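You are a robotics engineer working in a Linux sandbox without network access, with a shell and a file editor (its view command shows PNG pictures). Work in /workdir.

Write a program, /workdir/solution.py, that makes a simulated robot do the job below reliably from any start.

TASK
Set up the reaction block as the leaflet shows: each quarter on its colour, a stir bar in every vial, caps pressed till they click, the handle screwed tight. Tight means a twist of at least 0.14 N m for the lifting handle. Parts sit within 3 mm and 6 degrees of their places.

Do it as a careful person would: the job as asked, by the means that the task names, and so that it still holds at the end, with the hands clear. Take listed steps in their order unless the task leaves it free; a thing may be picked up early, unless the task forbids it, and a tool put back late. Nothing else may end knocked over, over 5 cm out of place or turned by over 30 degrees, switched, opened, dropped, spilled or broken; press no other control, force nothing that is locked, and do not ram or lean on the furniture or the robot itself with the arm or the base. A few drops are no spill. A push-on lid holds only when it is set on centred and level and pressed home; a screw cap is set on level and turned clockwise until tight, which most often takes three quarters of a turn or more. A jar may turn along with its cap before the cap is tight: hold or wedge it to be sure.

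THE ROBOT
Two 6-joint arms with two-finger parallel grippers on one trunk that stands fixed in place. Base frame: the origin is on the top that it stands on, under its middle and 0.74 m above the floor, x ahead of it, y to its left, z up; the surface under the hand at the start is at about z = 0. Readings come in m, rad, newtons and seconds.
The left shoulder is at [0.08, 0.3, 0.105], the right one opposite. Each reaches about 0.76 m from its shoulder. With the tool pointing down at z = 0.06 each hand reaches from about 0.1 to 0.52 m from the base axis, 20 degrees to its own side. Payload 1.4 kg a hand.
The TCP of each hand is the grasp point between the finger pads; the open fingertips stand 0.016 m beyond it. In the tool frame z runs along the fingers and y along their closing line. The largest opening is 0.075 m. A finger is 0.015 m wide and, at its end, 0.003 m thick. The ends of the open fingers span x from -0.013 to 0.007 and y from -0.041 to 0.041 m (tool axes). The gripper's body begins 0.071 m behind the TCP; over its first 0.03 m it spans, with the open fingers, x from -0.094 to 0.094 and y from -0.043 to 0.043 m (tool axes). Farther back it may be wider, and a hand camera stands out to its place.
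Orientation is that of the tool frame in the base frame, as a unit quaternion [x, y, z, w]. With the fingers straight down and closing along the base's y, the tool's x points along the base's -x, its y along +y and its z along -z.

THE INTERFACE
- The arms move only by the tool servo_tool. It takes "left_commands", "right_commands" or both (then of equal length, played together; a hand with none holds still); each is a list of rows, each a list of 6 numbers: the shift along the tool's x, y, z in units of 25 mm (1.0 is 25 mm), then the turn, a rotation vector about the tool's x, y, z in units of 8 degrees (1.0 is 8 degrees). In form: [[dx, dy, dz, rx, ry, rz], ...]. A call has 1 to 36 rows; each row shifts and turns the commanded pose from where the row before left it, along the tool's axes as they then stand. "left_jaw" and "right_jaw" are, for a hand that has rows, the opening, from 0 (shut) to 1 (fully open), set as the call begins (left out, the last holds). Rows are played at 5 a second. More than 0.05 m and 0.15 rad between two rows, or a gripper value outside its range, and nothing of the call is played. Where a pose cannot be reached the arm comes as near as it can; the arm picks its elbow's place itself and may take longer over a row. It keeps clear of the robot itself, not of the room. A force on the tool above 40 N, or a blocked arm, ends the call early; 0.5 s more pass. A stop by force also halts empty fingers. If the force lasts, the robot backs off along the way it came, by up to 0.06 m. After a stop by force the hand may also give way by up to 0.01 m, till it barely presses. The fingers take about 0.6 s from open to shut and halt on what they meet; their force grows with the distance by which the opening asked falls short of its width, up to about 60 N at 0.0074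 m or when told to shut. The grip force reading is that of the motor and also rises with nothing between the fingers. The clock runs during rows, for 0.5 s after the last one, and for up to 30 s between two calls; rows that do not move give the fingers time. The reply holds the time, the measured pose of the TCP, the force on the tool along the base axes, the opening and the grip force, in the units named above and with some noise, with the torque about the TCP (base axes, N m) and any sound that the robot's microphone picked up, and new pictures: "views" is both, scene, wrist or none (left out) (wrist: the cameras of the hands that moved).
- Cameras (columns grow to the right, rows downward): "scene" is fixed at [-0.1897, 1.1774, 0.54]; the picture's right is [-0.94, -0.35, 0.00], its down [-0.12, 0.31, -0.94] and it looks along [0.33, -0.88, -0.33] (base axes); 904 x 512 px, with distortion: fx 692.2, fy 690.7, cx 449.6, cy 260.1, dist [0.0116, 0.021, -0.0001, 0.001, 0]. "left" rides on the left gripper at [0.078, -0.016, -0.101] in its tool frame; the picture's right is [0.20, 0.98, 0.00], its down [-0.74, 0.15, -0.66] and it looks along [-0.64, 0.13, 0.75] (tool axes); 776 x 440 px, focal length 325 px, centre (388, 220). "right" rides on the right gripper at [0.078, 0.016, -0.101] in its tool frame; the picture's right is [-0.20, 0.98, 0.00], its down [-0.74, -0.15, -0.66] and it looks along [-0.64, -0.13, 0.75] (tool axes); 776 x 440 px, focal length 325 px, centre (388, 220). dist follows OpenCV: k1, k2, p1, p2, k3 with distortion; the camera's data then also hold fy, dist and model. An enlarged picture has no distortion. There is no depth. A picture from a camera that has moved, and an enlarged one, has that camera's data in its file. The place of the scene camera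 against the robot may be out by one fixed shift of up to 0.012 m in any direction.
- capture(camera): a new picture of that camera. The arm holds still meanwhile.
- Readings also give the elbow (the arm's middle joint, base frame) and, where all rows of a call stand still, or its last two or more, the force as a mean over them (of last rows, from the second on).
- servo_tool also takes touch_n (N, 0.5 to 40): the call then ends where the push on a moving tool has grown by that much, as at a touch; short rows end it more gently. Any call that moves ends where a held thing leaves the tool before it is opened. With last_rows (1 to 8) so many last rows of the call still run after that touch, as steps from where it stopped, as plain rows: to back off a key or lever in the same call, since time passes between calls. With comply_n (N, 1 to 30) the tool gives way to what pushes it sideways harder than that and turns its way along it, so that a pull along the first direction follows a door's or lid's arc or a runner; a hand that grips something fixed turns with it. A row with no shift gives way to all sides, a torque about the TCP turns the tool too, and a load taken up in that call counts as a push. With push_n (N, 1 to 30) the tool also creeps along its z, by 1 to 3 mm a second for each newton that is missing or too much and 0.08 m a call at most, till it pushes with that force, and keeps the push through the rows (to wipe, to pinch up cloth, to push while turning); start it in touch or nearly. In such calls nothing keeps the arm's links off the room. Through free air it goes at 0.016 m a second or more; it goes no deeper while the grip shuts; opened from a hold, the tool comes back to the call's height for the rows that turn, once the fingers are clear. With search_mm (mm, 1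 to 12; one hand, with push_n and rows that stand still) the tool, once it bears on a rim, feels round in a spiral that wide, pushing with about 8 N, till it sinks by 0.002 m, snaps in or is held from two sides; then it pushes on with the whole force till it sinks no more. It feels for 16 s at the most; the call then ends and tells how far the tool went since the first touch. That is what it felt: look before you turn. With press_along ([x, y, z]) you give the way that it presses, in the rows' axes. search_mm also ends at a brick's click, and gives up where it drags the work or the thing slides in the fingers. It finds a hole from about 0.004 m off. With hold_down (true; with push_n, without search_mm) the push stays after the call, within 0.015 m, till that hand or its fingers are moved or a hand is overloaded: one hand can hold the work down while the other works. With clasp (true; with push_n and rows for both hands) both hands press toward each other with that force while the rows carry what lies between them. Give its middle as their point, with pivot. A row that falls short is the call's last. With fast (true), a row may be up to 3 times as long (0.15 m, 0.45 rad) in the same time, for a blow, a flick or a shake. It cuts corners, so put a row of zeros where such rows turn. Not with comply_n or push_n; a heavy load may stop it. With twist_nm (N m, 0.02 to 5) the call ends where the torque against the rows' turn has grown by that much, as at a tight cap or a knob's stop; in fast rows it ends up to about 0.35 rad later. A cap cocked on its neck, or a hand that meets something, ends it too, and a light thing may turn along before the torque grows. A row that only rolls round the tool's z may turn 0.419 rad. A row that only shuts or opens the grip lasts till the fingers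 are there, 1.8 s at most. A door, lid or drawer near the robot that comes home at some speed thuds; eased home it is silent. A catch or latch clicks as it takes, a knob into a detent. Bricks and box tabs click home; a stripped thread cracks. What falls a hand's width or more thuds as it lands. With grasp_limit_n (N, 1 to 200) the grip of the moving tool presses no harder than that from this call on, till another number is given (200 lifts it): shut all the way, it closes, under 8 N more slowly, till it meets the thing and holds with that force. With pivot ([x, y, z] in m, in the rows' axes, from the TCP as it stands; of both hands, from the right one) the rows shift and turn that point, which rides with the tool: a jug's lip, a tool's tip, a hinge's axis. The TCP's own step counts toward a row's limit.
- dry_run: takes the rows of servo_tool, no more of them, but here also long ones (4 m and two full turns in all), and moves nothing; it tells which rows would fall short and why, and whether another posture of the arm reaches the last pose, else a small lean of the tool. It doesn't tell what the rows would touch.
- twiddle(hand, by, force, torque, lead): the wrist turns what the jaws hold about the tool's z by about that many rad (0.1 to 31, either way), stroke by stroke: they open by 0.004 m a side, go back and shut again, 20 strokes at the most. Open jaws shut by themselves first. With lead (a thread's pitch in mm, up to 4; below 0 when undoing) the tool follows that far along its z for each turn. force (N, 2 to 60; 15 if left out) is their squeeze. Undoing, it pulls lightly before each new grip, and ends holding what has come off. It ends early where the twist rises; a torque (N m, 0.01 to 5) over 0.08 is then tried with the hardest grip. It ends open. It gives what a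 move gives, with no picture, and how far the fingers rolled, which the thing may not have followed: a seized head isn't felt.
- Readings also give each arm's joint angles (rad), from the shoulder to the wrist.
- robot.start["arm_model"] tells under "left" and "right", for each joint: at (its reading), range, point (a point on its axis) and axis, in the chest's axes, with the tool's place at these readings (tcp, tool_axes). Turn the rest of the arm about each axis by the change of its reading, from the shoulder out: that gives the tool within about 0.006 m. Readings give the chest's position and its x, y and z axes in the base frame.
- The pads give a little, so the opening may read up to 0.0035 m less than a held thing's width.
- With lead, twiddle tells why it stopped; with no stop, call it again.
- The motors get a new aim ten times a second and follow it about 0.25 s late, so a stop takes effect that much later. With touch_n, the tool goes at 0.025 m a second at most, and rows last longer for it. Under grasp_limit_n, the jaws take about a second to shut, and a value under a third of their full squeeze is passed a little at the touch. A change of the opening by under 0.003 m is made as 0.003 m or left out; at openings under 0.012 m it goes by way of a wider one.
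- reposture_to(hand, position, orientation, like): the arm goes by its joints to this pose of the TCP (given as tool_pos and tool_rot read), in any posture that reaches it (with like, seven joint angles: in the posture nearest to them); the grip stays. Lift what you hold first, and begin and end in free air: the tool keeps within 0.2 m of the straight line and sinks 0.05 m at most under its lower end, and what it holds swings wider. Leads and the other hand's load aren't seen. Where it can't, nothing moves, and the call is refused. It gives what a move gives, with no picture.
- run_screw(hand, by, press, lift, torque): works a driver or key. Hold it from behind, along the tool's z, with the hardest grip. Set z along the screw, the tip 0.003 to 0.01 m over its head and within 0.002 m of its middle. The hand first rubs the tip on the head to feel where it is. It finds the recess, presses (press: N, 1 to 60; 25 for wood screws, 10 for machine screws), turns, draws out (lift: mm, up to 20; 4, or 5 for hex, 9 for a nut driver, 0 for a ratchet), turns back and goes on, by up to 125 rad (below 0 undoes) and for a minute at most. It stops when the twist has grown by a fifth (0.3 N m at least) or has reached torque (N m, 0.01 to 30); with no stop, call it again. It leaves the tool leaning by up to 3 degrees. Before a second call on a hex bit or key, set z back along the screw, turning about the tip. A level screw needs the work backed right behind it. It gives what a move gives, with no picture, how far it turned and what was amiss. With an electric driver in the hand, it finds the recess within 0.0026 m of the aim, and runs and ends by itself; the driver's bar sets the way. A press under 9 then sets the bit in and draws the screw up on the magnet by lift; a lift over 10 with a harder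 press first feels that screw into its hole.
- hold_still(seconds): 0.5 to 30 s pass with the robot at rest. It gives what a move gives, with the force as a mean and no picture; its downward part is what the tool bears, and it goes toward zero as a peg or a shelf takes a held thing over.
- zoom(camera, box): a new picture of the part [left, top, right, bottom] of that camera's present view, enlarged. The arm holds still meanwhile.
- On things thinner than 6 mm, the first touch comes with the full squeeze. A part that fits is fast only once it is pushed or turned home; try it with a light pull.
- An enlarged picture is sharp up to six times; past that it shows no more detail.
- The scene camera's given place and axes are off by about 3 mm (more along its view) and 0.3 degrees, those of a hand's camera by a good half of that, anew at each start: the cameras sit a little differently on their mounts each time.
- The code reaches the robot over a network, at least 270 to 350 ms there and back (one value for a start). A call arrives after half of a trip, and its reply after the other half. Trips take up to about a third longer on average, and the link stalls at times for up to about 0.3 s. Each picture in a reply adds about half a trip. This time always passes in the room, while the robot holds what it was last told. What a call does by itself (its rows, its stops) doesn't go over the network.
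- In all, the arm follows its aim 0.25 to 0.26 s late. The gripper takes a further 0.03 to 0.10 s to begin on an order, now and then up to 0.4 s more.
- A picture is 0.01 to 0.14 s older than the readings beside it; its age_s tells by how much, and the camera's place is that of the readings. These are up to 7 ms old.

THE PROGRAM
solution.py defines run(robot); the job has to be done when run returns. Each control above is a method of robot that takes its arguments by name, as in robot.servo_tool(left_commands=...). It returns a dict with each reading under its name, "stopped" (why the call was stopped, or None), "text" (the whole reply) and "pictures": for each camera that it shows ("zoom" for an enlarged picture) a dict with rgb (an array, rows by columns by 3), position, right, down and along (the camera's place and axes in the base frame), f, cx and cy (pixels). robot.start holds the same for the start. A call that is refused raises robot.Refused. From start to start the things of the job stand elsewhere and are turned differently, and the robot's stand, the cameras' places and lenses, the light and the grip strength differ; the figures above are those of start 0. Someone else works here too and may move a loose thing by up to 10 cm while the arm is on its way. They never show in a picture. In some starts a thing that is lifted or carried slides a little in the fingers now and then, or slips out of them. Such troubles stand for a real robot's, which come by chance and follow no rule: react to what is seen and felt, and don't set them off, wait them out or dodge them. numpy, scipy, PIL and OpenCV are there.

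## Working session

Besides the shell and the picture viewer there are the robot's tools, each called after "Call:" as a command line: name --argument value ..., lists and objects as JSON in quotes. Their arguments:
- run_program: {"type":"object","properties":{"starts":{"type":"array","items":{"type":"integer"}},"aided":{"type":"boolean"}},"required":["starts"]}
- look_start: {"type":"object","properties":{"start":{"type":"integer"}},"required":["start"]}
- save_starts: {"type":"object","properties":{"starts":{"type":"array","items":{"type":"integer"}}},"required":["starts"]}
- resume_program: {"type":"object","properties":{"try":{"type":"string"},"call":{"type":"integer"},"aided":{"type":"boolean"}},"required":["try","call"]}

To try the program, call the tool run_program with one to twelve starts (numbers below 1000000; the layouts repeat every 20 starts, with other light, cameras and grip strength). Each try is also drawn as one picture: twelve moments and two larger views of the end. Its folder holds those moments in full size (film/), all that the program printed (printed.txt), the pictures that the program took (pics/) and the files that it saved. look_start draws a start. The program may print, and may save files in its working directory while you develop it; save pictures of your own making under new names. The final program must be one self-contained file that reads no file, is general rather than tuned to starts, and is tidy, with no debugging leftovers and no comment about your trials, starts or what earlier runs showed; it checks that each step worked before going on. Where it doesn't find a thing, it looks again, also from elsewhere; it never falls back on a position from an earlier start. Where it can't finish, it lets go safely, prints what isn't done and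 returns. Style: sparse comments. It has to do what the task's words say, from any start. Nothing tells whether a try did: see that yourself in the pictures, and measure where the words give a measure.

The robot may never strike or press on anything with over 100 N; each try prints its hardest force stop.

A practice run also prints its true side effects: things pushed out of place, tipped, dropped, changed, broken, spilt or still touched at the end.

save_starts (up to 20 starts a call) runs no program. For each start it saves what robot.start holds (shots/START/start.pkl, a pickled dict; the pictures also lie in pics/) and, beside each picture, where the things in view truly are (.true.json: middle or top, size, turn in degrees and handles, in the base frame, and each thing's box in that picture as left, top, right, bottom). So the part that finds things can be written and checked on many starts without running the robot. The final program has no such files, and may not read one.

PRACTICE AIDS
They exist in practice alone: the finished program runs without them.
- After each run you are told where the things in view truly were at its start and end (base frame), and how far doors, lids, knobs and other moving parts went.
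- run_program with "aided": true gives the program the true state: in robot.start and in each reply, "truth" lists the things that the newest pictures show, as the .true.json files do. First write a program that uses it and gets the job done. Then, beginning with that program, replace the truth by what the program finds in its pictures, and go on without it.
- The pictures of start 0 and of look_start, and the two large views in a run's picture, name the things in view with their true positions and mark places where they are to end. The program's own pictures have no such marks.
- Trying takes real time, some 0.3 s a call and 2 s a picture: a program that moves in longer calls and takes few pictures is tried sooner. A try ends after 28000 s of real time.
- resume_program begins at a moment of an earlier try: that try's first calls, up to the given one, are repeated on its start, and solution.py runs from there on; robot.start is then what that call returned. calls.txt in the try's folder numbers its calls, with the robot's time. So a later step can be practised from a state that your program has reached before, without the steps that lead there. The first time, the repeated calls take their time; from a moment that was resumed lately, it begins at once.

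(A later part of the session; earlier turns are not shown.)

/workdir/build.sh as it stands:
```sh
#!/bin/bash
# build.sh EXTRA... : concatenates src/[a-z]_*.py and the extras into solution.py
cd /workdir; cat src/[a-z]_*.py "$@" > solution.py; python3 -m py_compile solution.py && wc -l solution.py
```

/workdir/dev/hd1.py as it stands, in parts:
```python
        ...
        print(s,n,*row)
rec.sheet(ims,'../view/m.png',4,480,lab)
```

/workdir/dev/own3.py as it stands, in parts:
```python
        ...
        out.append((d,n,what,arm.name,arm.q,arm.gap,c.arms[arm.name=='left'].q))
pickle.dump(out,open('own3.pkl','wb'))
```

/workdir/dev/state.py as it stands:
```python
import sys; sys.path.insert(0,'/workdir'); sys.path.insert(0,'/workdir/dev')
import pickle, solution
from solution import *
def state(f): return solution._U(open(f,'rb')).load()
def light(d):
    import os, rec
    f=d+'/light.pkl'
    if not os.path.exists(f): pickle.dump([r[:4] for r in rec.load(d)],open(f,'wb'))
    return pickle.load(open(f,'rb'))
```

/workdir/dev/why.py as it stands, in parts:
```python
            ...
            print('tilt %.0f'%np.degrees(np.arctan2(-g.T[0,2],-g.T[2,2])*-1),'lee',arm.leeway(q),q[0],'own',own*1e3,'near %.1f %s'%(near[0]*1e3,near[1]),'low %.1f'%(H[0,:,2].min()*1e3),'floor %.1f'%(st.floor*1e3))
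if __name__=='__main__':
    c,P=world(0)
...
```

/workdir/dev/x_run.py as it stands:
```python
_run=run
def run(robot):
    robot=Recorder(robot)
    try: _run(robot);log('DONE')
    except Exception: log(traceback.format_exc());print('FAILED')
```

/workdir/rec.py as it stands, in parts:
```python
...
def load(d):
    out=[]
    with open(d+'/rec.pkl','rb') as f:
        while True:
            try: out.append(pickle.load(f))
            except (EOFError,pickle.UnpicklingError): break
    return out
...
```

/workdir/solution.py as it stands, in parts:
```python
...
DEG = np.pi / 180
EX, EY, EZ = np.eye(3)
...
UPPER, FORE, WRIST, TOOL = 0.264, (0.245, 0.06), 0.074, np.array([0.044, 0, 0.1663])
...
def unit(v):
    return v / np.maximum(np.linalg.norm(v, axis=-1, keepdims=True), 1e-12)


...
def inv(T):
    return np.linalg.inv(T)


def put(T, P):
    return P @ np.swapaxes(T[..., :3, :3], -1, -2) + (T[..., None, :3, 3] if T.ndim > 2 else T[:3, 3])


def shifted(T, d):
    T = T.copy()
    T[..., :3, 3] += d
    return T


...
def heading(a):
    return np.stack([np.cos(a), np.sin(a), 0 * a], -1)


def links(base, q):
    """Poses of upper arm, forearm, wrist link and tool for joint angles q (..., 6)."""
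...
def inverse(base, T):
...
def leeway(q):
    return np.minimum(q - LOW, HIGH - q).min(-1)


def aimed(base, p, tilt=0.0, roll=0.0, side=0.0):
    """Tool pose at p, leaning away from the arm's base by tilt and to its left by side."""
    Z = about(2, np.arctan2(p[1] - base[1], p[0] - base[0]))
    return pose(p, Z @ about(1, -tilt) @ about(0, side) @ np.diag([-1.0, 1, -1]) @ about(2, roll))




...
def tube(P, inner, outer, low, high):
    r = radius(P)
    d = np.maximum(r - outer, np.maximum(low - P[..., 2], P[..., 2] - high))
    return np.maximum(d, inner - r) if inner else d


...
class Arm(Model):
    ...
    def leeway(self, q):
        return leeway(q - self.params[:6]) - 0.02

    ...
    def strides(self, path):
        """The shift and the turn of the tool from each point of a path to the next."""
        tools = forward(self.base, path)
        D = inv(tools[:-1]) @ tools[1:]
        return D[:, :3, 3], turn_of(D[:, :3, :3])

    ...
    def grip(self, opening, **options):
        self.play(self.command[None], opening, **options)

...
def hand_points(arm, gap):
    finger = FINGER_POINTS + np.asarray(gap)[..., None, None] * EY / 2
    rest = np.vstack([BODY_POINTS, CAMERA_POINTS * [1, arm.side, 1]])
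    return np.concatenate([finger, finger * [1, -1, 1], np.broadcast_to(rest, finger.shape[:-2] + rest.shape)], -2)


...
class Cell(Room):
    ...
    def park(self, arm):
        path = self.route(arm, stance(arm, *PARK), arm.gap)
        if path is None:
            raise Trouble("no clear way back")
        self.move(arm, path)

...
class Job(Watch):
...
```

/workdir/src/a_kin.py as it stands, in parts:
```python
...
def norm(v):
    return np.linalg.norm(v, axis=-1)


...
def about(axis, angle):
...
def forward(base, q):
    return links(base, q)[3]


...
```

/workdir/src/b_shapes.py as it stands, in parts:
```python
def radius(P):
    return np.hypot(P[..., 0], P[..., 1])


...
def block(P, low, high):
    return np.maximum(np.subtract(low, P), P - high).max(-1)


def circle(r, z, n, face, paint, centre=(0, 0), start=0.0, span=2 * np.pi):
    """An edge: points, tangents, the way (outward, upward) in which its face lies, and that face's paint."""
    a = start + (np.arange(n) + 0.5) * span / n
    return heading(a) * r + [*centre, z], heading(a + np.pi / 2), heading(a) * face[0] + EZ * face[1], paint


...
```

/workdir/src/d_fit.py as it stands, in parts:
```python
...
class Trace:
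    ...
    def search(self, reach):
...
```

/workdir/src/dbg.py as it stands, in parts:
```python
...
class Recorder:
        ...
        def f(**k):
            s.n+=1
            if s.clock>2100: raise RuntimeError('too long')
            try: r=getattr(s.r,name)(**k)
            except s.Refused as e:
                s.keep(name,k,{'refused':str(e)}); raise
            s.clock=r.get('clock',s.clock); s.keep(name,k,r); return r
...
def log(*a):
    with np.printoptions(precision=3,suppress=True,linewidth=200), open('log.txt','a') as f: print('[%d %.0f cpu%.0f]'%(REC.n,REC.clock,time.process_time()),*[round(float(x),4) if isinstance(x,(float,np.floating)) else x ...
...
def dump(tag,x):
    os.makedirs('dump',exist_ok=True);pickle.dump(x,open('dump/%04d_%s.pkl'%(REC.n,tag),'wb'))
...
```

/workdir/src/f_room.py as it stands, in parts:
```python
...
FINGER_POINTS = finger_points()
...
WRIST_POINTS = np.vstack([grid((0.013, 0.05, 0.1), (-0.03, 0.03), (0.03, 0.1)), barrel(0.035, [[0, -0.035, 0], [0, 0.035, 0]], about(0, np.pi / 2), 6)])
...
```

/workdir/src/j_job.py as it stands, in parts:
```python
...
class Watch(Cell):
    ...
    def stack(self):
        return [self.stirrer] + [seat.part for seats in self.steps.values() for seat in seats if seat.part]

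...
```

```bash
cd /workdir; cp solution.py old/solution_018.py; cp -r src old/src_018; cat > dev/x_probe.py <<'E'
def run(robot):
    robot=Recorder(robot); job=Job(robot); rng=np.random.default_rng(int(robot.start['left_tool_pos'][0]*1e6)); out=[]
    try:
        for arm in job.arms: job.park(arm)
        def own(arm,q,other):
            upper,_,_,tool=links(arm.base,q);P=put(tool,hand_points(arm,arm.gap))
            if other: return np.minimum(tube(P-arm.base*[1,-1,1],0,.065,0,.4),tube(P,0,.065,0,.6)).min(-1)
            return np.min([tube(put(inv(upper),P),0,.055,0,UPPER),tube(P-arm.base,0,.065,0,.165),tube(P,0,.065,0,.6)],(0,-1))
        for it in range(900):
            arm=job.arms[it%2]; other=it%6>=4
            if it%300==0:
                for a in job.arms: a.grip([0.041,0.028,0.06][it//300])
            for _ in range(3000):
                if other: p=np.array([rng.uniform(.1,.26),-arm.side*rng.uniform(-0.05,.32),rng.uniform(.015,.08)])
                else: p=arm.base+heading(np.array(rng.uniform(-80,50)*DEG*arm.side))*rng.uniform(.1,.27)+EZ*rng.uniform(.015,.08)
                if p[0]<.1: continue
                T=aimed(arm.base,p,rng.uniform(-10,70)*DEG,rng.uniform(-120,120)*DEG,rng.normal()*20*DEG)
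                q=inverse(arm.base,T)
                if leeway(q)<.03: continue
                c=own(arm,q,other)
                if not (-.03<c<(.02 if other else -.008)): continue
                d=unit(np.array([1,0,.5])+ (0 if other else 1.5*unit((p-arm.base)*[1,1,0]))+rng.normal(size=3)*.3)*(.12 if other else .075)
                qs=inverse(arm.base,np.array([shifted(T,d*s) for s in np.linspace(1,0,26)]))
                if leeway(qs).min()>.03 and own(arm,qs[0],other)>.03 and abs(np.diff(qs,axis=0)).max()<.1: break
            else: continue
            mid=qs[0]-[0,.3,0,0,0,0]
            path=np.vstack([np.linspace(arm.command,mid,8)[1:],np.linspace(mid,qs[0],5)[1:-1],qs])
            sh,tu=arm.strides(np.vstack([arm.command,path]))
            try: r=robot.dry_run(**{arm.name+'_commands':np.c_[sh/.025,tu/(8*DEG)].tolist()})
            except robot.Refused as e: r={'text':'REFUSED '+str(e)}
            out.append((arm.name,other,arm.gap,path,job.arms[1-it%2].q,r['text']))
            if it<6: log(r)
    except Exception: log(traceback.format_exc())
    pickle.dump(out,open('probe.pkl','wb'))
E
./build.sh src/dbg.py dev/x_probe.py
```

```text
2499 solution.py
```

Call:
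run_program --starts '[0]'

```text
start 0: the program ran to its end; ended at 351 s after 908 calls; force stops 0; side effects: none; picture: runs/019_start0/film.png
truly, at the start (base frame, m): round stirrer middle [0.219, 0.023, 0.059], turned -89.0 degrees; insulating ring middle [0.378, 0.38, 0.019], turned 174.0 degrees; red quarter block middle [0.366, 0.207, 0.023], turned -11.0 degrees; glass vial middle [0.391, -0.124, 0.037], turned -117.0 degrees; yellow quarter block middle [0.186, 0.416, 0.023], turned -96.0 degrees; glass vial middle [0.199, -0.431, 0.031], turned -9.0 degrees; green quarter block middle [0.19, 0.19, 0.023], turned -90.0 degrees; glass vial middle [0.291, -0.43, 0.031], turned 143.0 degrees; blue quarter block middle [0.243, 0.304, 0.023], turned -95.0 degrees; glass vial middle [0.232, -0.351, 0.037], turned -89.0 degrees; temperature probe middle [0.264, 0.159, 0.056], turned -90.0 degrees; vial cap middle [0.224, -0.166, 0.012], turned 123.0 degrees; vial cap middle [0.135, -0.245, 0.011], turned -152.0 degrees; lifting handle middle [0.265, 0.23, 0.043], turned -90.0 degrees; block board middle [0.27, 0.28, 0.018], turned -90.0 degrees; vial board middle [0.27, -0.24, 0.007], turned -90.0 degrees
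truly, at the end (base frame, m): round stirrer middle [0.219, 0.023, 0.059], turned -89.0 degrees; insulating ring middle [0.378, 0.38, 0.019], turned 174.0 degrees; red quarter block middle [0.366, 0.207, 0.023], turned -11.0 degrees; glass vial middle [0.391, -0.124, 0.037], turned -117.0 degrees; yellow quarter block middle [0.186, 0.416, 0.023], turned -96.0 degrees; green quarter block middle [0.19, 0.19, 0.023], turned -90.0 degrees; glass vial middle [0.291, -0.43, 0.031], turned 143.0 degrees; blue quarter block middle [0.243, 0.304, 0.023], turned -95.0 degrees; glass vial middle [0.232, -0.351, 0.037], turned -89.0 degrees; temperature probe middle [0.264, 0.159, 0.056], turned -90.0 degrees; vial cap middle [0.224, -0.166, 0.012], turned 123.0 degrees; vial cap middle [0.135, -0.245, 0.011], turned -152.0 degrees; vial cap middle [0.297, -0.257, 0.012], turned -103.0 degrees; lifting handle middle [0.265, 0.23, 0.043], turned -90.0 degrees; blue coupling middle [0.15, 0.528, 0.014], turned 51.0 degrees; blue coupling middle [0.15, -0.535, 0.014], turned -126.0 degrees
```

```bash
cd /workdir; ./build.sh src/dbg.py dev/x_run.py; cut -c1-600 runs/019_start0/log.txt | head -8; python3 - <<'E'
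import pickle,collections,re
o=pickle.load(open('runs/019_start0/probe.pkl','rb'))
print(len(o)); print(collections.Counter(re.sub(r'[0-9.]+','N',x[5])[:150] for x in o).most_common(8))
E
```

```text
2470 solution.py
[5 9 cpu1] {'stopped': None, 'text': "left hand would fall short: row 31, 32, 33, 34, 35, 36 (row 31: the arm would meet the robot's body; short by 0.003 m and 0.0 rad; no clear posture reaches the last pose from here; it does with the tool turned by [-0.052, 0.244, -0.052] rad about the base axes)", 'left hand would fall short': "row 31, 32, 33, 34, 35, 36 (row 31: the arm would meet the robot's body; short by 0.003 m and 0.0 rad; no clear posture reaches the last pose from here; it does with the tool turned by [-0.052, 0.244, -0.052] rad about the base axes)", 'pictures': {}}
[6 9 cpu1] {'stopped': None, 'text': "right hand would fall short: row 32, 33, 34, 35, 36 (row 32: the arm would meet the robot's body; short by 0.005 m and 0.0 rad; no clear posture reaches the last pose from here; it does with the tool turned by [-0.157, 0.209, 0.035] rad about the base axes)", 'right hand would fall short': "row 32, 33, 34, 35, 36 (row 32: the arm would meet the robot's body; short by 0.005 m and 0.0 rad; no clear posture reaches the last pose from here; it does with the tool turned by [-0.157, 0.209, 0.035] rad about the base axes)", 'pictures': {}}
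[7 9 cpu1] {'stopped': None, 'text': 'every row is in reach', 'every row is in reach': '', 'pictures': {}}
[8 9 cpu1] {'stopped': None, 'text': "right hand would fall short: row 34, 35, 36 (row 34: the arm would meet the robot's body; short by 0.003 m and 0.0 rad; no clear posture reaches the last pose from here; it does with the tool turned by [0.105, 0.157, 0.175] rad about the base axes)", 'right hand would fall short': "row 34, 35, 36 (row 34: the arm would meet the robot's body; short by 0.003 m and 0.0 rad; no clear posture reaches the last pose from here; it does with the tool turned by [0.105, 0.157, 0.175] rad about the base axes)", 'pictures': {}}
[9 9 cpu1] {'stopped': None, 'text': 'every row is in reach', 'every row is in reach': '', 'pictures': {}}
[10 9 cpu1] {'stopped': None, 'text': 'every row is in reach', 'every row is in reach': '', 'pictures': {}}
900
[('every row is in reach', 445), ("right hand would fall short: row N, N, N (row N: the arm would meet the robot's body; short by N m and N rad; no clear posture reaches the last pose f", 42), ("left hand would fall short: row N, N (row N: the arm would meet the robot's body; short by N m and N rad; no clear posture reaches the last pose from ", 40), ("left hand would fall short: row N (row N: the arm would meet the robot's body; short by N m and N rad; no clear posture reaches the last pose from her", 38), ("right hand would fall short: row N, N (row N: the arm would meet the robot's body; short by N m and N rad; no clear posture reaches the last pose from", 35), ("right hand would fall short: row N (row N: the arm would meet the robot's body; short by N m and N rad; no clear posture reaches the last pose from he", 28), ("left hand would fall short: row N, N, N, N (row N: the arm would meet the robot's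 body; short by N m and N rad; no clear posture reaches the last pose", 24), ("left hand would fall short: row N, N, N, N, N, N (row N: the arm would meet the robot's body; short by N m and N rad; no clear posture reaches the las", 23)]
```

```bash
cd /workdir/dev; cat > probe1.py <<'E'
from state import *
import re,collections
np.set_printoptions(precision=1,suppress=True,linewidth=220)
o=pickle.load(open('../runs/019_start0/probe.pkl','rb'))
class A:
    def __init__(s,name): s.side=1 if name=='left' else -1; s.base=np.array([.06,.3*s.side,0])
S=[]
for name,other,gap,path,oq,text in o:
    m=re.search(r'\(row (\d+): ([^;]*);',text); k=int(m[1])-1 if m else 36; why=m[2] if m else ''
    S.append((A(name),other,gap,path,oq,k,why))
print(collections.Counter((s[1],s[6]) for s in S))
def parts(arm,q,gap):
    upper,_,_,tool=links(arm.base,q);H=hand_points(arm,gap);P=put(tool,H)
    return H,P,np.array([tube(put(inv(upper),P),0,.055,0,UPPER),tube(P-arm.base,0,.065,0,.165),tube(P,0,.065,0,.6),tube(P-arm.base*[1,-1,1],0,.065,0,.165)])
if __name__=='__main__':
  for other in (False,True):
    hit=[];free=[]
    for arm,ot,gap,path,oq,k,why in S:
        if ot!=other or k<10: continue
        if k<36 and 'meet' in why:
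            H,P,D=parts(arm,path[k],gap);i,j=np.unravel_index(D.argmin(),D.shape);hit.append((D.min()*1e3,i,*H[j]*[1e3,1e3*arm.side,1e3],*((P[j]-(arm.base if i<2 else 0 if i==2 else arm.base*[1,-1,1]))*[1e3,1e3*arm.side,1e3]),'other' in why))
        H,P,D=parts(arm,path[k-1],gap);i,j=np.unravel_index(D.argmin(),D.shape);free.append((D.min()*1e3,i))
    hit=np.array(hit);free=np.array(free)
    for i in range(4):
        h=hit[hit[:,1]==i];f=free[free[:,1]==i]
        print(other,i,len(h),len(h) and np.percentile(h[:,0],[0,5,25,50,75,95,100]),'free',len(f),len(f) and np.percentile(f[:,0],[0,5,25,50]))
    print(hit[np.argsort(-hit[:,0])[:25]])
E
python3 probe1.py
```

```text
Counter({(False, "the arm would meet the robot's body"): 400, (True, ''): 245, (False, ''): 200, (True, "the arm would meet the robot's body"): 33, (True, 'the arm would meet the other arm'): 22})
False 0 61 [-24.5 -21.  -13.9  -9.8  -7.1  -0.9  25. ] free 109 [-25.2 -22.5 -13.8 -10.2]
False 1 339 [-28.6 -18.1 -12.4  -8.4  -3.1   7.3  24.8] free 484 [-26.1 -19.3 -12.2  -8.7]
False 2 0 0 free 7 [-24.  -23.6 -22.6 -19.9]
False 3 0 0 free 0 0
[[  25.     0.     7.   -57.   -71.    70.   -63.5  107.6    0. ]
 [  24.8    1.    94.     0.  -118.    41.5  -79.6   68.7    0. ]
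 [  21.9    1.    94.   -16.  -118.    46.7  -73.2   61.5    0. ]
 [  21.8    0.   -21.9   57.   -71.    46.3   84.8   99.8    0. ]
 [  21.4    1.     9.    43.   -90.    36.1  -78.5   91.2    0. ]
 [  20.4    1.   -21.9   57.   -71.    49.1   69.9   96.6    0. ]
 [  18.8    1.    94.   -16.  -118.    46.7  -69.6   67.6    0. ]
 [  17.2    1.     9.    43.   -90.    77.7  -27.    95.7    0. ]
 [  15.9    1.    94.     0.   -87.    55.4  -59.    32.8    0. ]
 [  12.7    1.    94.     0.  -118.    41.8  -65.5   67.     0. ]
 [  12.6    1.     7.   -47.5  -71.    46.4  -62.2  101.8    0. ]
 [  12.1    1.    94.   -31.  -118.    40.7  -65.5   56.5    0. ]
 [  11.9    1.   -44.    30.  -165.    24.4   72.9  173.3    0. ]
 [  11.5    1.    64.   -31.  -118.    73.6  -21.1  118.3    0. ]
 [  11.1    1.   -44.   -30.  -165.    42.2  -63.3  159.6    0. ]
 [   9.8    1.     7.   -57.   -71.    60.8  -43.6   59.     0. ]
 [   8.5    1.    64.   -31.  -118.    66.4  -31.5  135.3    0. ]
 [   8.3    1.   -36.3   57.   -71.    57.    46.    84.     0. ]
 [   7.3    1.     7.    57.   -71.    40.    60.2   78.8    0. ]
 [   7.3    1.    94.     0.  -118.    10.6  -71.5   75.2    0. ]
 [   6.9    1.    94.     0.  -118.    53.9  -47.5   54.4    0. ]
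 [   6.     1.     9.    43.   -90.    49.9   50.5   68.9    0. ]
 [   6.     1.    64.   -31.  -118.    67.5  -21.8   95.7    0. ]
 [   5.5    1.    64.   -31.  -118.    38.3   59.2   83.8    0. ]
 [   4.7    1.    94.     0.  -118.    53.5  -44.7   73.6    0. ]]
True 0 0 0 free 0 0
True 1 0 0 free 0 0
True 2 12 [-26.2 -25.5 -22.8 -16.8  -9.3  13.9  19.6] free 218 [-29.7 -22.8 -12.9  -0.7]
True 3 43 [-21.  -18.3 -11.6  -5.7   3.1  15.3  31.3] free 82 [-25.6 -16.   -8.8  -2.1]
[[  31.3    3.    94.   -31.   -87.    21.5   93.9   54.8    0. ]
 [  19.6    2.   -44.   -30.  -190.    54.3  -64.8  144.     0. ]
 [  16.3    3.   -94.   -14.1  -57.     7.5   81.   115.6    0. ]
 [  15.5    3.   -94.   -41.1  -57.    45.6   66.4   44.6    0. ]
 [  13.7    3.    94.   -31.   -87.    54.9   56.3   34.4    0. ]
 [  11.1    3.   -94.    57.   -57.    33.4   68.3   64.7    0. ]
 [  10.6    3.   -94.    57.   -57.    51.8   55.1  164.7    0. ]
 [   9.4    2.   -74.    -0.  -190.    58.3  -46.1  115.2    0. ]
 [   8.5    3.   -94.    47.5  -71.    16.    71.7  108.8    0. ]
 [   8.     3.   -94.    57.   -57.    50.4   52.8  110.1    0. ]
 [   7.9    3.     7.   -41.1  -57.    54.3   48.6   93.9    0. ]
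 [   6.8    3.   -94.    43.   -90.    59.2   40.7  127.8    0. ]
 [   4.5    2.   -74.     0.  -190.    50.5  -47.8   88.8    0. ]
 [   4.     3.   -94.   -41.1  -57.     2.7   68.9  106.1    1. ]
 [   2.2    3.   -94.    57.   -57.    41.    53.2  164.8    0. ]
 [   0.7    3.   -94.   -20.5  -57.    13.1   64.4  141.5    0. ]
 [  -1.7    3.   -21.1   27.7   -3.    58.9   23.2   68.8    0. ]
 [  -4.3    3.    -5.   -24.    16.    46.4   39.2   78.5    1. ]
 [  -4.5    3.    -5.   -30.    16.    43.4   42.2   33.8    0. ]
 [  -4.7    3.     7.   -26.4  -21.    58.4   14.8   92.1    1. ]
 [  -4.9    3.   -94.   -47.5  -57.    52.1   30.   141.5    0. ]
 [  -5.     3.    -5.    30.    16.    56.    21.5   86.5    1. ]
 [  -5.1    3.   -50.7  -47.5  -71.    49.6   33.6  114.9    1. ]
 [  -5.4    3.    94.     0.  -118.    55.6   21.6  100.     1. ]
 [  -5.7    3.   -94.    57.   -57.    49.6   32.4   92.3    1. ]]
```

```bash
cd /workdir/dev; cat > probe2.py <<'E'
from probe1 import *
im=np.full((1000,1500,3),255,np.uint8)
def dot(ox,oy,a,b,col,s=2.2): cv2.circle(im,(int(ox+a*1e3*s),int(oy-b*1e3*s)),2,col,-1)
for arm,ot,gap,path,oq,k,why in S:
    if k<10 or k>35 or ot: continue
    q=(path[k]+path[k-1])/2
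    H,P,D=parts(arm,q,gap);i,j=np.unravel_index(D.argmin(),D.shape)
    p=(P[j]-arm.base)*[1,arm.side,1]
    col=(0,0,255) if H[j,0]>.02 else (0,160,0) if H[j,2]>-.06 else (255,0,0) if H[j,2]>-.095 else (0,0,0)
    dot(100,250,p[0],p[1],col); dot(450,480,radius(p),p[2],col)
    pr=about(2,-q[0]*arm.side)@p; dot(900,250,pr[0],pr[1],col)
    tool=forward(arm.base,q); ax=arm.base+EZ*np.clip(p[2],0,.165); h=put(inv(tool),ax)*[1,arm.side,1]
    dot(400,750,h[0],h[1],col,1.5); dot(1000,600,h[0],h[2],col,1.5)
for h in hand_points(A('left'),.04): dot(400,750,h[0],h[1],(180,180,180),1.5); dot(1000,600,h[0],h[2],(180,180,180),1.5)
for ox in (100,900): cv2.circle(im,(ox,250),int(65*2.2),(150,150,150))
cv2.imwrite('../view/m.png',im)
E
python3 probe2.py
```

```text
Counter({(False, "the arm would meet the robot's body"): 400, (True, ''): 245, (False, ''): 200, (True, "the arm would meet the robot's body"): 33, (True, 'the arm would meet the other arm'): 22})
```

View /workdir/view/m.png

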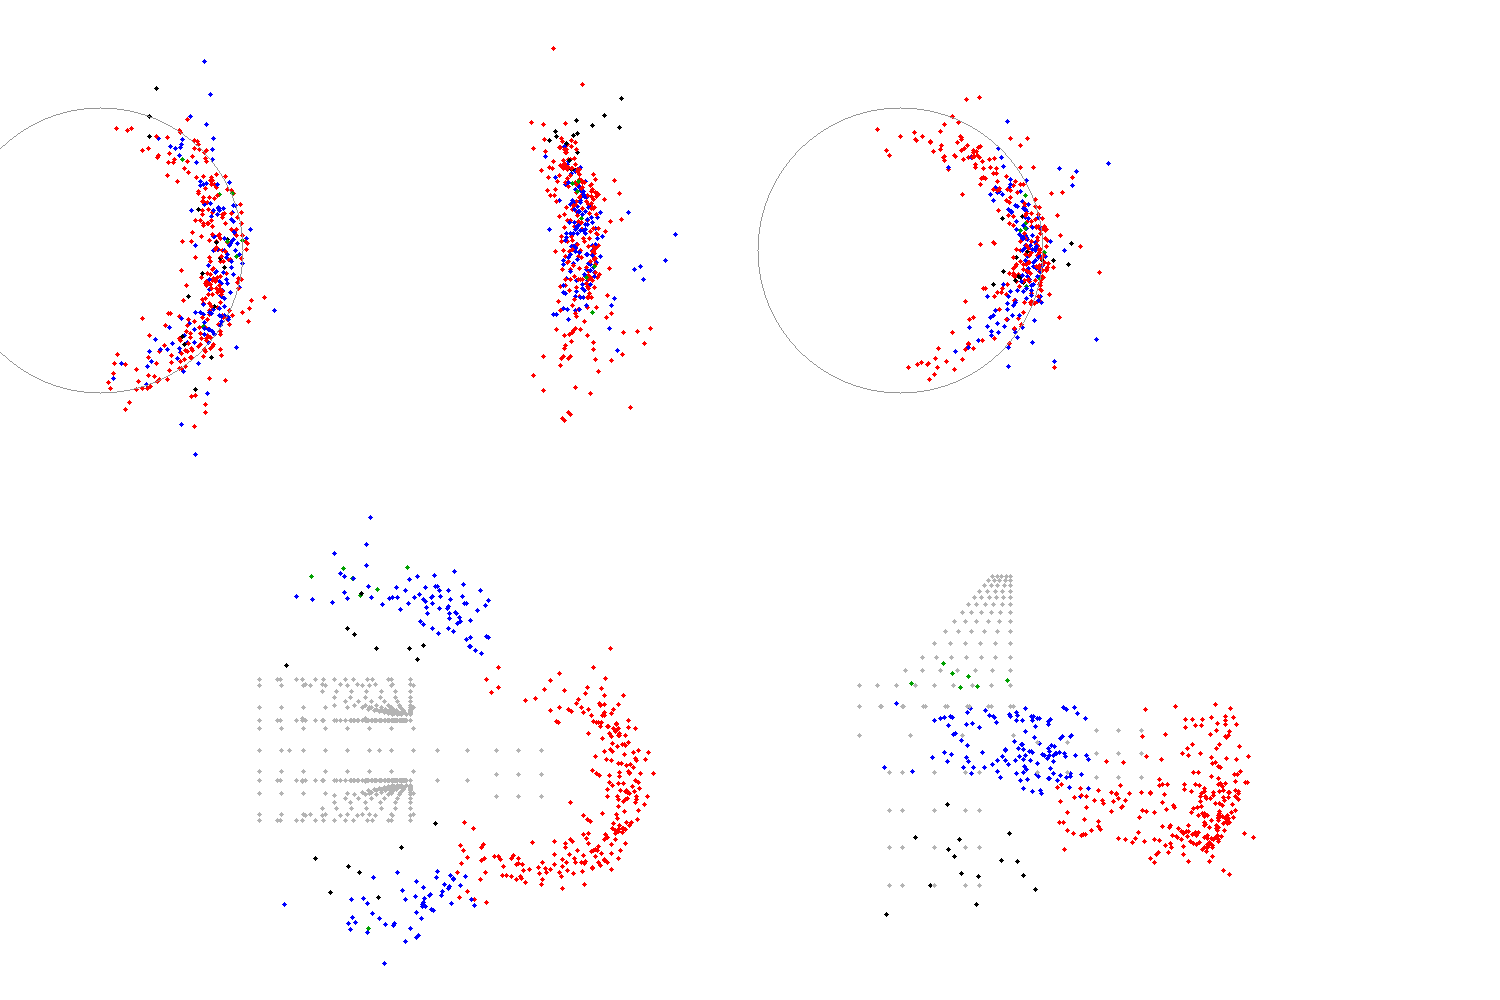

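```bash
cd /workdir/dev; cat > probe3.py <<'E'
from probe1 import *
np.set_printoptions(precision=1,suppress=True,linewidth=220)
def ebox(P,lo,hi):
    d=np.maximum(np.subtract(lo,P),P-hi);return norm(np.maximum(d,0))+np.minimum(d.max(-1),0)
def ecyl(P,r,lo,hi):
    d=np.stack([radius(P)-r,np.maximum(lo-P[...,2],P[...,2]-hi)],-1);return norm(np.maximum(d,0))+np.minimum(d.max(-1),0)
def prep(rows):
    out=[]
    for arm,q,gap in rows:
        upper,fore,wrist,tool=links(arm.base,q);H=hand_points(arm,gap);P=put(tool,H)
        m=[1,arm.side,1]
        out.append(((P-arm.base)*m,((P-arm.base)@about(2,q[0]))*m,put(inv(upper),P)*m,(P-arm.base*[1,-1,1])*[1,-arm.side,1],P))
    return np.array(out).transpose(1,0,2,3)
H=hand_points(A('left'),.04);nf=2*len(FINGER_POINTS)
kind=np.where(np.arange(len(H))<nf,0,np.where(H[:,0]>.02,1,np.where(H[:,2]>-.095,2,3)))
hits=[s for s in S if 10<=s[5]<36 and 'meet' in s[6]]
B=prep([(a,(p[k]+p[k-1])/2,g) for a,ot,g,p,oq,k,w in hits]);F=prep([(a,p[-1],g) for a,ot,g,p,oq,k,w in S if k==36])
names='hx hy h cx r top ur trunk otherR mf mb mr'.split()
x0=np.array([45,60,90,10,50,165,45,45,55,0,0,0.])
def model(x,D,each=False):
    hx,hy,h,cx,r,top,ur,tr_,orad,mf,mb,mr=x*1e-3
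    d=np.array([ebox(D[0],(-hx,-hy,-1),(hx,hy,h)),ecyl(D[1]-[cx,0,0],r,0,top),ecyl(D[2],ur,0,UPPER),ecyl(D[4],tr_,0,.6),np.minimum(ebox(D[3],(-hx,-hy,-1),(hx,hy,h)),ecyl(D[3],orad,0,.3))])-np.array([mf,0,mb,mr])[kind]
    return d.min(-1)*1e3 if each else d.min((0,-1))*1e3
if __name__=='__main__':
  res=least_squares(lambda x:np.r_[model(x,B),np.minimum(model(x,F),0),(x-x0)*.03],x0,loss='soft_l1',f_scale=2,diff_step=1e-2,x_scale=10)
  print(dict(zip(names,res.x.round(1))));r=model(res.x,B);e=model(res.x,B,True).argmin(0)
  for i in range(5): print(i,(e==i).sum(),(e==i).any() and np.percentile(r[e==i],[0,5,25,50,75,95,100]))
  print('free',np.percentile(model(res.x,F),[0,1,5,25]))
  for j in np.argsort(-r)[:16]:
    a,ot,g,p,oq,k,w=hits[j];i=(radius(B[3 if ot else 0][j])).argmin();print(round(r[j],1),e[j],ot,g,np.degrees(p[k])*[a.side,1,1,1,a.side,a.side],H[i]*1e3,B[3 if ot else 0][j][i]*1e3,w[-10:])
E
python3 probe3.py
```

```text
Counter({(False, "the arm would meet the robot's body"): 400, (True, ''): 245, (False, ''): 200, (True, "the arm would meet the robot's body"): 33, (True, 'the arm would meet the other arm'): 22})
{'hx': np.float64(39.5), 'hy': np.float64(68.1), 'h': np.float64(95.8), 'cx': np.float64(12.2), 'r': np.float64(46.6), 'top': np.float64(139.0), 'ur': np.float64(32.6), 'trunk': np.float64(40.8), 'otherR': np.float64(52.8), 'mf': np.float64(0.9), 'mb': np.float64(-0.9), 'mr': np.float64(-1.0)}
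0 131 [-18.6  -8.7  -4.4  -0.7   3.6  10.5  18.8]
1 263 [-17.3  -6.   -1.2   1.5   4.2   8.3  21.7]
2 6 [-0.9 -0.6  0.6  2.5  4.6  5.2  5.4]
3 9 [-0.8 -0.   2.9  8.2 11.5 23.4 31.3]
4 46 [-13.8  -9.3  -1.    3.5   6.9  19.   30.1]
free [-20.2 -13.1  -7.2  -0.9]
31.3 3 True 0.0281 [-85.9  31.4 128.9 -45.   14.1 103.4] [-94.  47. -57.] [   6.9 -115.    62.9] bot's body
30.1 4 True 0.041 [-86.   24.6 118.9 -19.7   9.6  22.4] [-94. -47. -57.] [ -6.2 -98.9 101. ] bot's body
26.5 4 True 0.0281 [-79.4  25.3 117.7 -29.3  31.4 -56.9] [ 94. -31. -87.] [ 23.8 -94.6  54.7] bot's body
21.7 1 False 0.041 [-90.9   9.2 147.7  39.1  74.4  17.3] [  94.  -31. -118.] [ 50.  -58.6 130.1] bot's body
20.3 4 True 0.041 [-85.5  27.4 125.1 -28.5  -0.2 105.7] [-13.5 -25.5   6. ] [ 64.9 -74.2  39.9] bot's body
18.8 0 False 0.06 [ 85.8 -11.6 144.6  61.6 -30.3 -60. ] [-21.9 -47.  -71. ] [47.6 85.6 99.9] bot's body
17.8 0 False 0.041 [-40.1 -40.  155.6  47.8  36.8 -56.4] [  9. -43. -90.] [ 79.1 -27.5  95.5] bot's body
15.0 4 True 0.0281 [-86.6  27.1 113.6 -19.3   9.9  39.3] [-94. -20. -57.] [  9.9 -80.9 115.9] bot's body
14.6 4 True 0.06 [-79.9  32.  111.2 -30.   -9.7  69.2] [-94.  47. -57.] [ 53.6 -56.  165.9] bot's body
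14.4 0 False 0.06 [-88.  -25.3 150.8  55.   33.8  61.6] [-21.9 -47.  -71. ] [ 50.6 -78.6  93.8] bot's body
14.3 4 True 0.06 [-82.1  28.6 109.1 -16.7  -5.4  67.6] [-94. -47. -57.] [ 43.  -52.7 166. ] bot's body
12.7 0 False 0.06 [-55.8 -43.8 156.9  18.9  14.5  -9.7] [  94.    0. -118.] [ 42.8 -80.4  69.1] bot's body
12.4 1 False 0.0281 [ -6.9  17.6 137.4  61.2 -67.1  39.2] [  94.  -31. -118.] [ 64.8 -28.6 113.1] bot's body
12.4 0 False 0.06 [-89.4 -38.8 156.6  46.4  45.4 -62.5] [  9. -43. -90.] [ 37.1 -79.5  91.3] bot's body
11.6 3 True 0.041 [-84.9 -24.7 167.3 -19.9  47.8 -58.4] [ 94. -31. -87.] [  -4.8 -327.    26.7] bot's body
11.5 1 False 0.041 [-41.9  -8.3 145.8  56.6  40.8  17.8] [  94.  -31. -118.] [ 51.2  10.8 162.1] bot's body
```

```bash
cd /workdir/dev; cat > probe4.py <<'E'
from probe1 import *
import probe1
np.set_printoptions(precision=1,suppress=True,linewidth=220)
real=[(A(n),0,g,np.array([q,q]),oq,1,'meet real') for d,k,w,n,q,g,oq in pickle.load(open('own3.pkl','rb')) if n=='left' and q[0]<-1]
def axis(a,q):
    upper,fore,wrist,tool=links(a.base,q);s=np.linspace(0,1,30)[:,None]
    return [put(upper,s*EZ*UPPER),put(fore,s*[.245,0,0]+[0,0,.06]),put(wrist,WRIST_POINTS),put(tool,hand_points(a,.04))]
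rows=[]
for a,ot,g,p,oq,k,w in S+real[:1]+real[5:6]+real[7:8]:
    if not(ot or 'real' in w):continue
    for q,hit in ([(p[k],1)] if k<36 else [])+([(p[k-1],0)] if 'real' not in w else []):
        X=axis(a,q);ob=a.base*[1,-1,1]
        rows.append([hit+('other' in w)*hit+2*('real' in w),k,*[radius(x).min()*1e3 for x in X],*[x[radius(x).argmin(),2]*1e3 for x in X[:3]],radius(X[2]-ob).min()*1e3,radius(X[3]-ob).min()*1e3,np.degrees(q[0])*a.side])
R=np.array(rows)
print('hit k | trunk: upper fore wrist hand | z.. | other: wrist hand | q0')
h=R[R[:,0]>0];print(h[np.argsort(-h[:,-2])][:32])
f=R[R[:,0]==0];print('free',np.percentile(f,[0,2,10],axis=0))
E
python3 probe4.py
```

```text
Counter({(False, "the arm would meet the robot's body"): 400, (True, ''): 245, (False, ''): 200, (True, "the arm would meet the robot's body"): 33, (True, 'the arm would meet the other arm'): 22})
hit k | trunk: upper fore wrist hand | z.. | other: wrist hand | q0
[[   1.    32.   286.8  206.4   74.9   50.9  105.1  186.6  216.8  354.2  326.6  -84.9]
 [   1.    35.   286.2  194.2   49.9   58.8  105.1  178.2  181.7  354.8  320.3 -110. ]
 [   1.    35.   287.   172.8   66.1   47.6  105.1  195.5  216.8  311.9  288.8  -83. ]
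 [   1.    28.   287.1  134.2   71.    51.1  105.1  230.7  171.7  258.8  287.6  -82. ]
 [   1.    35.   255.5  179.5   92.8   36.1  366.6  132.2  187.4  322.   228.7  -77.6]
 [   1.    35.   285.6   96.7   49.4   40.   369.1  244.3  236.3  218.   181.5  -86.3]
 [   1.    34.   224.1  173.4  138.4   41.4  353.3  143.1  108.1  264.6  160.8  -66.8]
 [   1.    26.   159.6   81.1   46.1   69.5  330.4  127.9  154.8  169.2  112.   -85.9]
 [   1.    33.   196.2   28.4   10.5   42.5  353.1  219.3  171.6  145.5  104.2  -96. ]
 [   1.    30.   184.    81.    45.9   84.6  345.2  224.9  203.6  136.5   99.1  -86. ]
 [   1.    33.   174.2   83.3   49.6   74.4  339.5  172.5  115.1  152.5   96.5  -85.5]
 [   1.    22.   189.5  114.1   80.   127.4  343.9  245.2  198.6  152.7   96.3  -79.4]
 [   3.     1.   127.3   86.4  134.3  161.7  298.3  331.4  287.2   32.9   90.7  -84.9]
 [   3.     1.   124.9   80.8  130.7  158.9  298.4  330.1  290.1   26.5   84.2  -86. ]
 [   1.    28.   142.8   51.6   29.5   87.4  323.4  240.9  146.7  100.6   84.   -91.6]
 [   3.     1.   127.3   86.4  133.7  164.2  298.3  330.3  282.7   31.    82.9  -84.9]
 [   1.    34.   174.1   77.7   45.2   96.9  340.2  247.4  171.8  119.9   82.1  -86.6]
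 [   1.    25.   128.3   83.2  116.2  155.   301.2  310.2  220.3   33.3   80.1  -85.5]
 [   1.    34.   141.   115.9  153.1  218.7  295.5  316.4  237.6   84.5   78.7  -79. ]
 [   1.    34.   194.7   54.8   19.8   46.6  351.7  182.5  147.5  162.2   78.2  -91. ]
 [   1.    25.   155.4   75.7   52.   108.1  328.5  254.5  162.8   97.3   75.6  -87. ]
 [   1.    35.   167.7  111.7   85.4  139.2  329.1  263.7  182.8  129.    75.5  -79.9]
 [   1.    33.   105.2   28.7  115.4   91.7  295.   313.6  261.9   52.8   73.7  -95.9]
 [   1.    27.   125.1   69.5   97.3  147.5  303.7  298.5  193.7   37.2   71.8  -88.2]
 [   2.    29.   131.8   70.7  110.9  101.5  310.   333.6  287.8   38.1   69.6  -88. ]
 [   1.    25.   174.7  100.8   75.   126.6  337.   271.2  179.3  114.4   68.3  -82.1]
 [   1.    33.   156.9  102.6  103.6  166.8  322.7  305.3  231.6   82.8   67.2  -81.7]
 [   1.    31.   173.1   99.5   81.9  135.5  336.2  292.6  206.3   97.    65.6  -82.3]
 [   2.    26.   149.6   93.2   87.3  144.3  319.3  283.6  175.4   75.7   64.8  -83.6]
 [   1.    30.   164.8  126.6  113.7  169.4  320.2  288.5  158.3  125.8   63.4  -76.9]
 [   1.    35.   152.9  138.8  166.3  199.4  289.8  313.7  191.6  132.6   61.9  -74.3]
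 [   2.    34.   178.1  164.6  180.8  189.3  307.3  325.2  210.   187.5   60.9  -68.8]]
free [[   0.    22.   103.6   29.8    8.5   32.1  105.1  123.1  102.7   35.6   38.9 -108.5]
 [   0.    27.   128.4   43.4   18.    38.7  105.1  139.6  126.4   49.4   49.9  -95.3]
 [   0.    33.   153.7   78.5   46.5   45.7  105.1  172.3  162.6   89.1   60.5  -87.8]]
```

```bash
cd /workdir/dev; cat > probe5.py <<'E'
from probe3 import *
sel=np.array([not h[1] for h in hits]);B=B[:,sel];fs=np.array([not s[1] for s in S if s[5]==36]);F=F[:,fs]
def model(x,D,each=False):
    hx,hy,h,cx,r,top,ur=x*1e-3
    d=np.array([block(D[0],(-hx,-hy,-1),(hx,hy,h)),tube(D[1]-[cx,0,0],0,r,0,top),tube(D[2],0,ur,0,UPPER)])
    return d.min(-1)*1e3 if each else d.min((0,-1))*1e3
x0=np.array([45,60,90,10,50,165,45.])
res=least_squares(lambda x:np.r_[model(x,B),np.minimum(model(x,F),0),(x-x0)*.03],x0,loss='soft_l1',f_scale=4,diff_step=1e-2,x_scale=10)
print(res.x);r=model(res.x,B);e=model(res.x,B,True).argmin(0)
for i in range(3): print(i,(e==i).sum(),(e==i).any() and np.percentile(r[e==i],[0,5,25,50,75,95,100]))
print('free',np.percentile(model(res.x,F),[0,1,5,25]))
real=[(A(n),q,g) for d,k,w,n,q,g,oq in pickle.load(open('own3.pkl','rb')) if not(n=='left' and q[0]<-1)]
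print(np.unique(model(res.x,prep(real)).round(0)))
E
python3 probe5.py
```

```text
Counter({(False, "the arm would meet the robot's body"): 400, (True, ''): 245, (False, ''): 200, (True, "the arm would meet the robot's body"): 33, (True, 'the arm would meet the other arm'): 22})
[ 37.4  74.1  85.6  10.7  47.8 138.   33.1]
0 97 [-18.5  -8.3  -2.8   0.4   4.    8.4  11.8]
1 296 [-17.6  -5.9  -1.2   1.6   4.4   8.5  21.6]
2 7 [-1.4 -1.   0.1  2.1  4.   4.7  5. ]
free [-18.7 -17.8 -10.8  -3.9]
[-11.   1.   4.   6.   7.   9.  11.  12.  13.  14.]
```

```bash
cd /workdir; n=$(grep -n "PLAN Vial" runs/018_start52/log.txt | tail -3 | head -1 | cut -d: -f1); tail -n +$n runs/018_start52/log.txt | cut -c1-170 | tail -62
```

```text
[353 818 cpu69] PLAN Vial label 5.4763 right [ 540.404 -253.635   12.44 ] tilt 112.5 relay [168.     17.15   13.813]
[355 832 cpu69] inspect Vial 0.6359 [  1.56   -1.548  -3.088   1.561 -19.515  18.796] TR [nan nan nan] tilt -1/89
[357 834 cpu69] inspect Vial 0.6507 [  0.287  -0.076  -0.641  -0.09   -0.813 -11.057] TR [nan nan nan] tilt -1/89
[361 840 cpu70] at grasp [ 0.579 -0.045  4.835] [0.16  0.042 0.573] [-4.6   0.1   0.2   0.03  0.    0.06]
[362 842 cpu70] gap 0.0265 0.0272
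[365 851 cpu70] SLID? [np.float64(0.54), np.float64(0.35), np.float64(0.37), np.float64(0.23), np.float64(0.37), np.float64(0.21), np.float64(0.33), np.float64(0.23), np.
[365 851 cpu70] in hand 0.533 87 TR [nan nan nan] tilt -1/90
[368 856 cpu70] put down 0.003 [-0.775  0.435  4.545] [ 0.    0.1   6.2  -0.06 -0.02  0.01]
[371 860 cpu71] PLAN Vial label 2.2951 left [168.     48.     13.813] tilt 52.5  [334.093  41.119  76.016]
[374 873 cpu72] inspect Vial 0.6672 [ -1.686  -0.565   1.472 -17.266   0.548 -23.482] TR [nan nan nan] tilt -1/91
[376 876 cpu72] inspect Vial 0.7049 [ 0.225  0.037  0.353 -1.182 -2.368 -5.509] TR [nan nan nan] tilt -1/91
[378 880 cpu72] at grasp [-1.161  0.615 -0.922] [-1.161  0.615 -0.922] [ 1.1   1.6   1.9   0.02  0.08 -0.09]
[379 882 cpu72] gap 0.0269 0.0272
[382 889 cpu73] align 0.7411 642 cam [ 1.348 -0.552 -1.306  8.077 -0.587  5.476]
[382 889 cpu73] SLID? [np.float64(0.68), np.float64(0.65), np.float64(0.63), np.float64(0.52), np.float64(0.73), np.float64(0.46), np.float64(0.55), np.float64(0.48), np.
[382 889 cpu73] held 0.7778 69 [  8.628   0.12   14.701  -0.021 375.245  -0.915] TR [nan nan nan] tilt -1/29
[382 889 cpu73] TROUBLE the part slid in the fingers
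[384 892 cpu74] align 0.7687 338 cam [-1.193 -1.116  1.339  2.251 -2.904 -0.187]
[384 892 cpu74] held 0.709 70 [ 0.02   0.103 -0.202 -1.682 -2.066 -1.029] TR [nan nan nan] tilt -1/0
[384 892 cpu74] line up 0 [-0.841 -0.654  1.353] [-0.48  -0.018  0.412]
[386 895 cpu74] align 0.7581 350 cam [ 0.017  0.353 -0.3    1.108  0.415  0.371]
[386 895 cpu74] held 0.6824 70 [ 0.055  0.054  0.168 -0.553  3.236 -0.355] TR [nan nan nan] tilt -1/0
[386 895 cpu74] line up 1 [-0.595 -0.061 -1.052] [-0.422  0.037  0.44 ]
[388 898 cpu74] sink 0.021 [ 0.035 -1.22  22.523] [ 2.   -3.5   4.8   0.03  0.14 -0.03]
[389 900 cpu74] sink 0.0 [11.354  2.563 17.134] [ 1.2  -1.5   7.1   0.08  0.05 -0.04]
[391 905 cpu74] sink 0.0 [12.024  2.8   12.116] [ 2.6  -2.2   5.6   0.11  0.    0.03]
[393 910 cpu74] lowered 0.0126
[397 914 cpu74] align 0.8258 412 cam [ 1.005  0.521  0.127  0.538 -1.419  2.645]
[397 914 cpu74] verify [-8.287  3.89   3.21 ] [  6.861 -18.253] [np.float64(0.24), np.float64(0.16), np.float64(0.19), np.float64(0.14), np.float64(0.18), np.float64(0.39
[399 918 cpu75] align 0.8367 460 cam [-0.881 -1.467  0.223  2.715  1.567 -3.678]
[399 918 cpu75] verify [-3.561  3.83  -0.239] [  4.718 -18.148] [np.float64(0.78), np.float64(0.67), np.float64(0.54), np.float64(0.26), np.float64(0.48), np.float64(0.6)
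[399 918 cpu75] TROUBLE a part did not come to rest in its seat
[399 918 cpu84] PLAN Vial label inf left [336.621  40.59  106.514] tilt 45.0  [333.86   41.113  76.017]
[399 918 cpu84] Traceback (most recent call last):
  File "solution.py", line 2404, in run
    job.work()
    ~~~~~~~~^^
  File "solution.py", line 2387, in work
    self.fill(hardest(self, [seat for seat in seats if not seat.part]))
    ~~~~~~~~~^^^^^^^^^^^^^^^^^^^^^^^^^^^^^^^^^^^^^^^^^^^^^^^^^^^^^^^^^^
  File "solution.py", line 2367, in fill
    self.empty(*holding) if holding else self.fetch(seat)
                                         ~~~~~~~~~~^^^^^^
  File "solution.py", line 2354, in fetch
    raise Hopeless("a part is out of reach")
<run_path>.Hopeless: a part is out of reach

[401 935 cpu84] DONE
```

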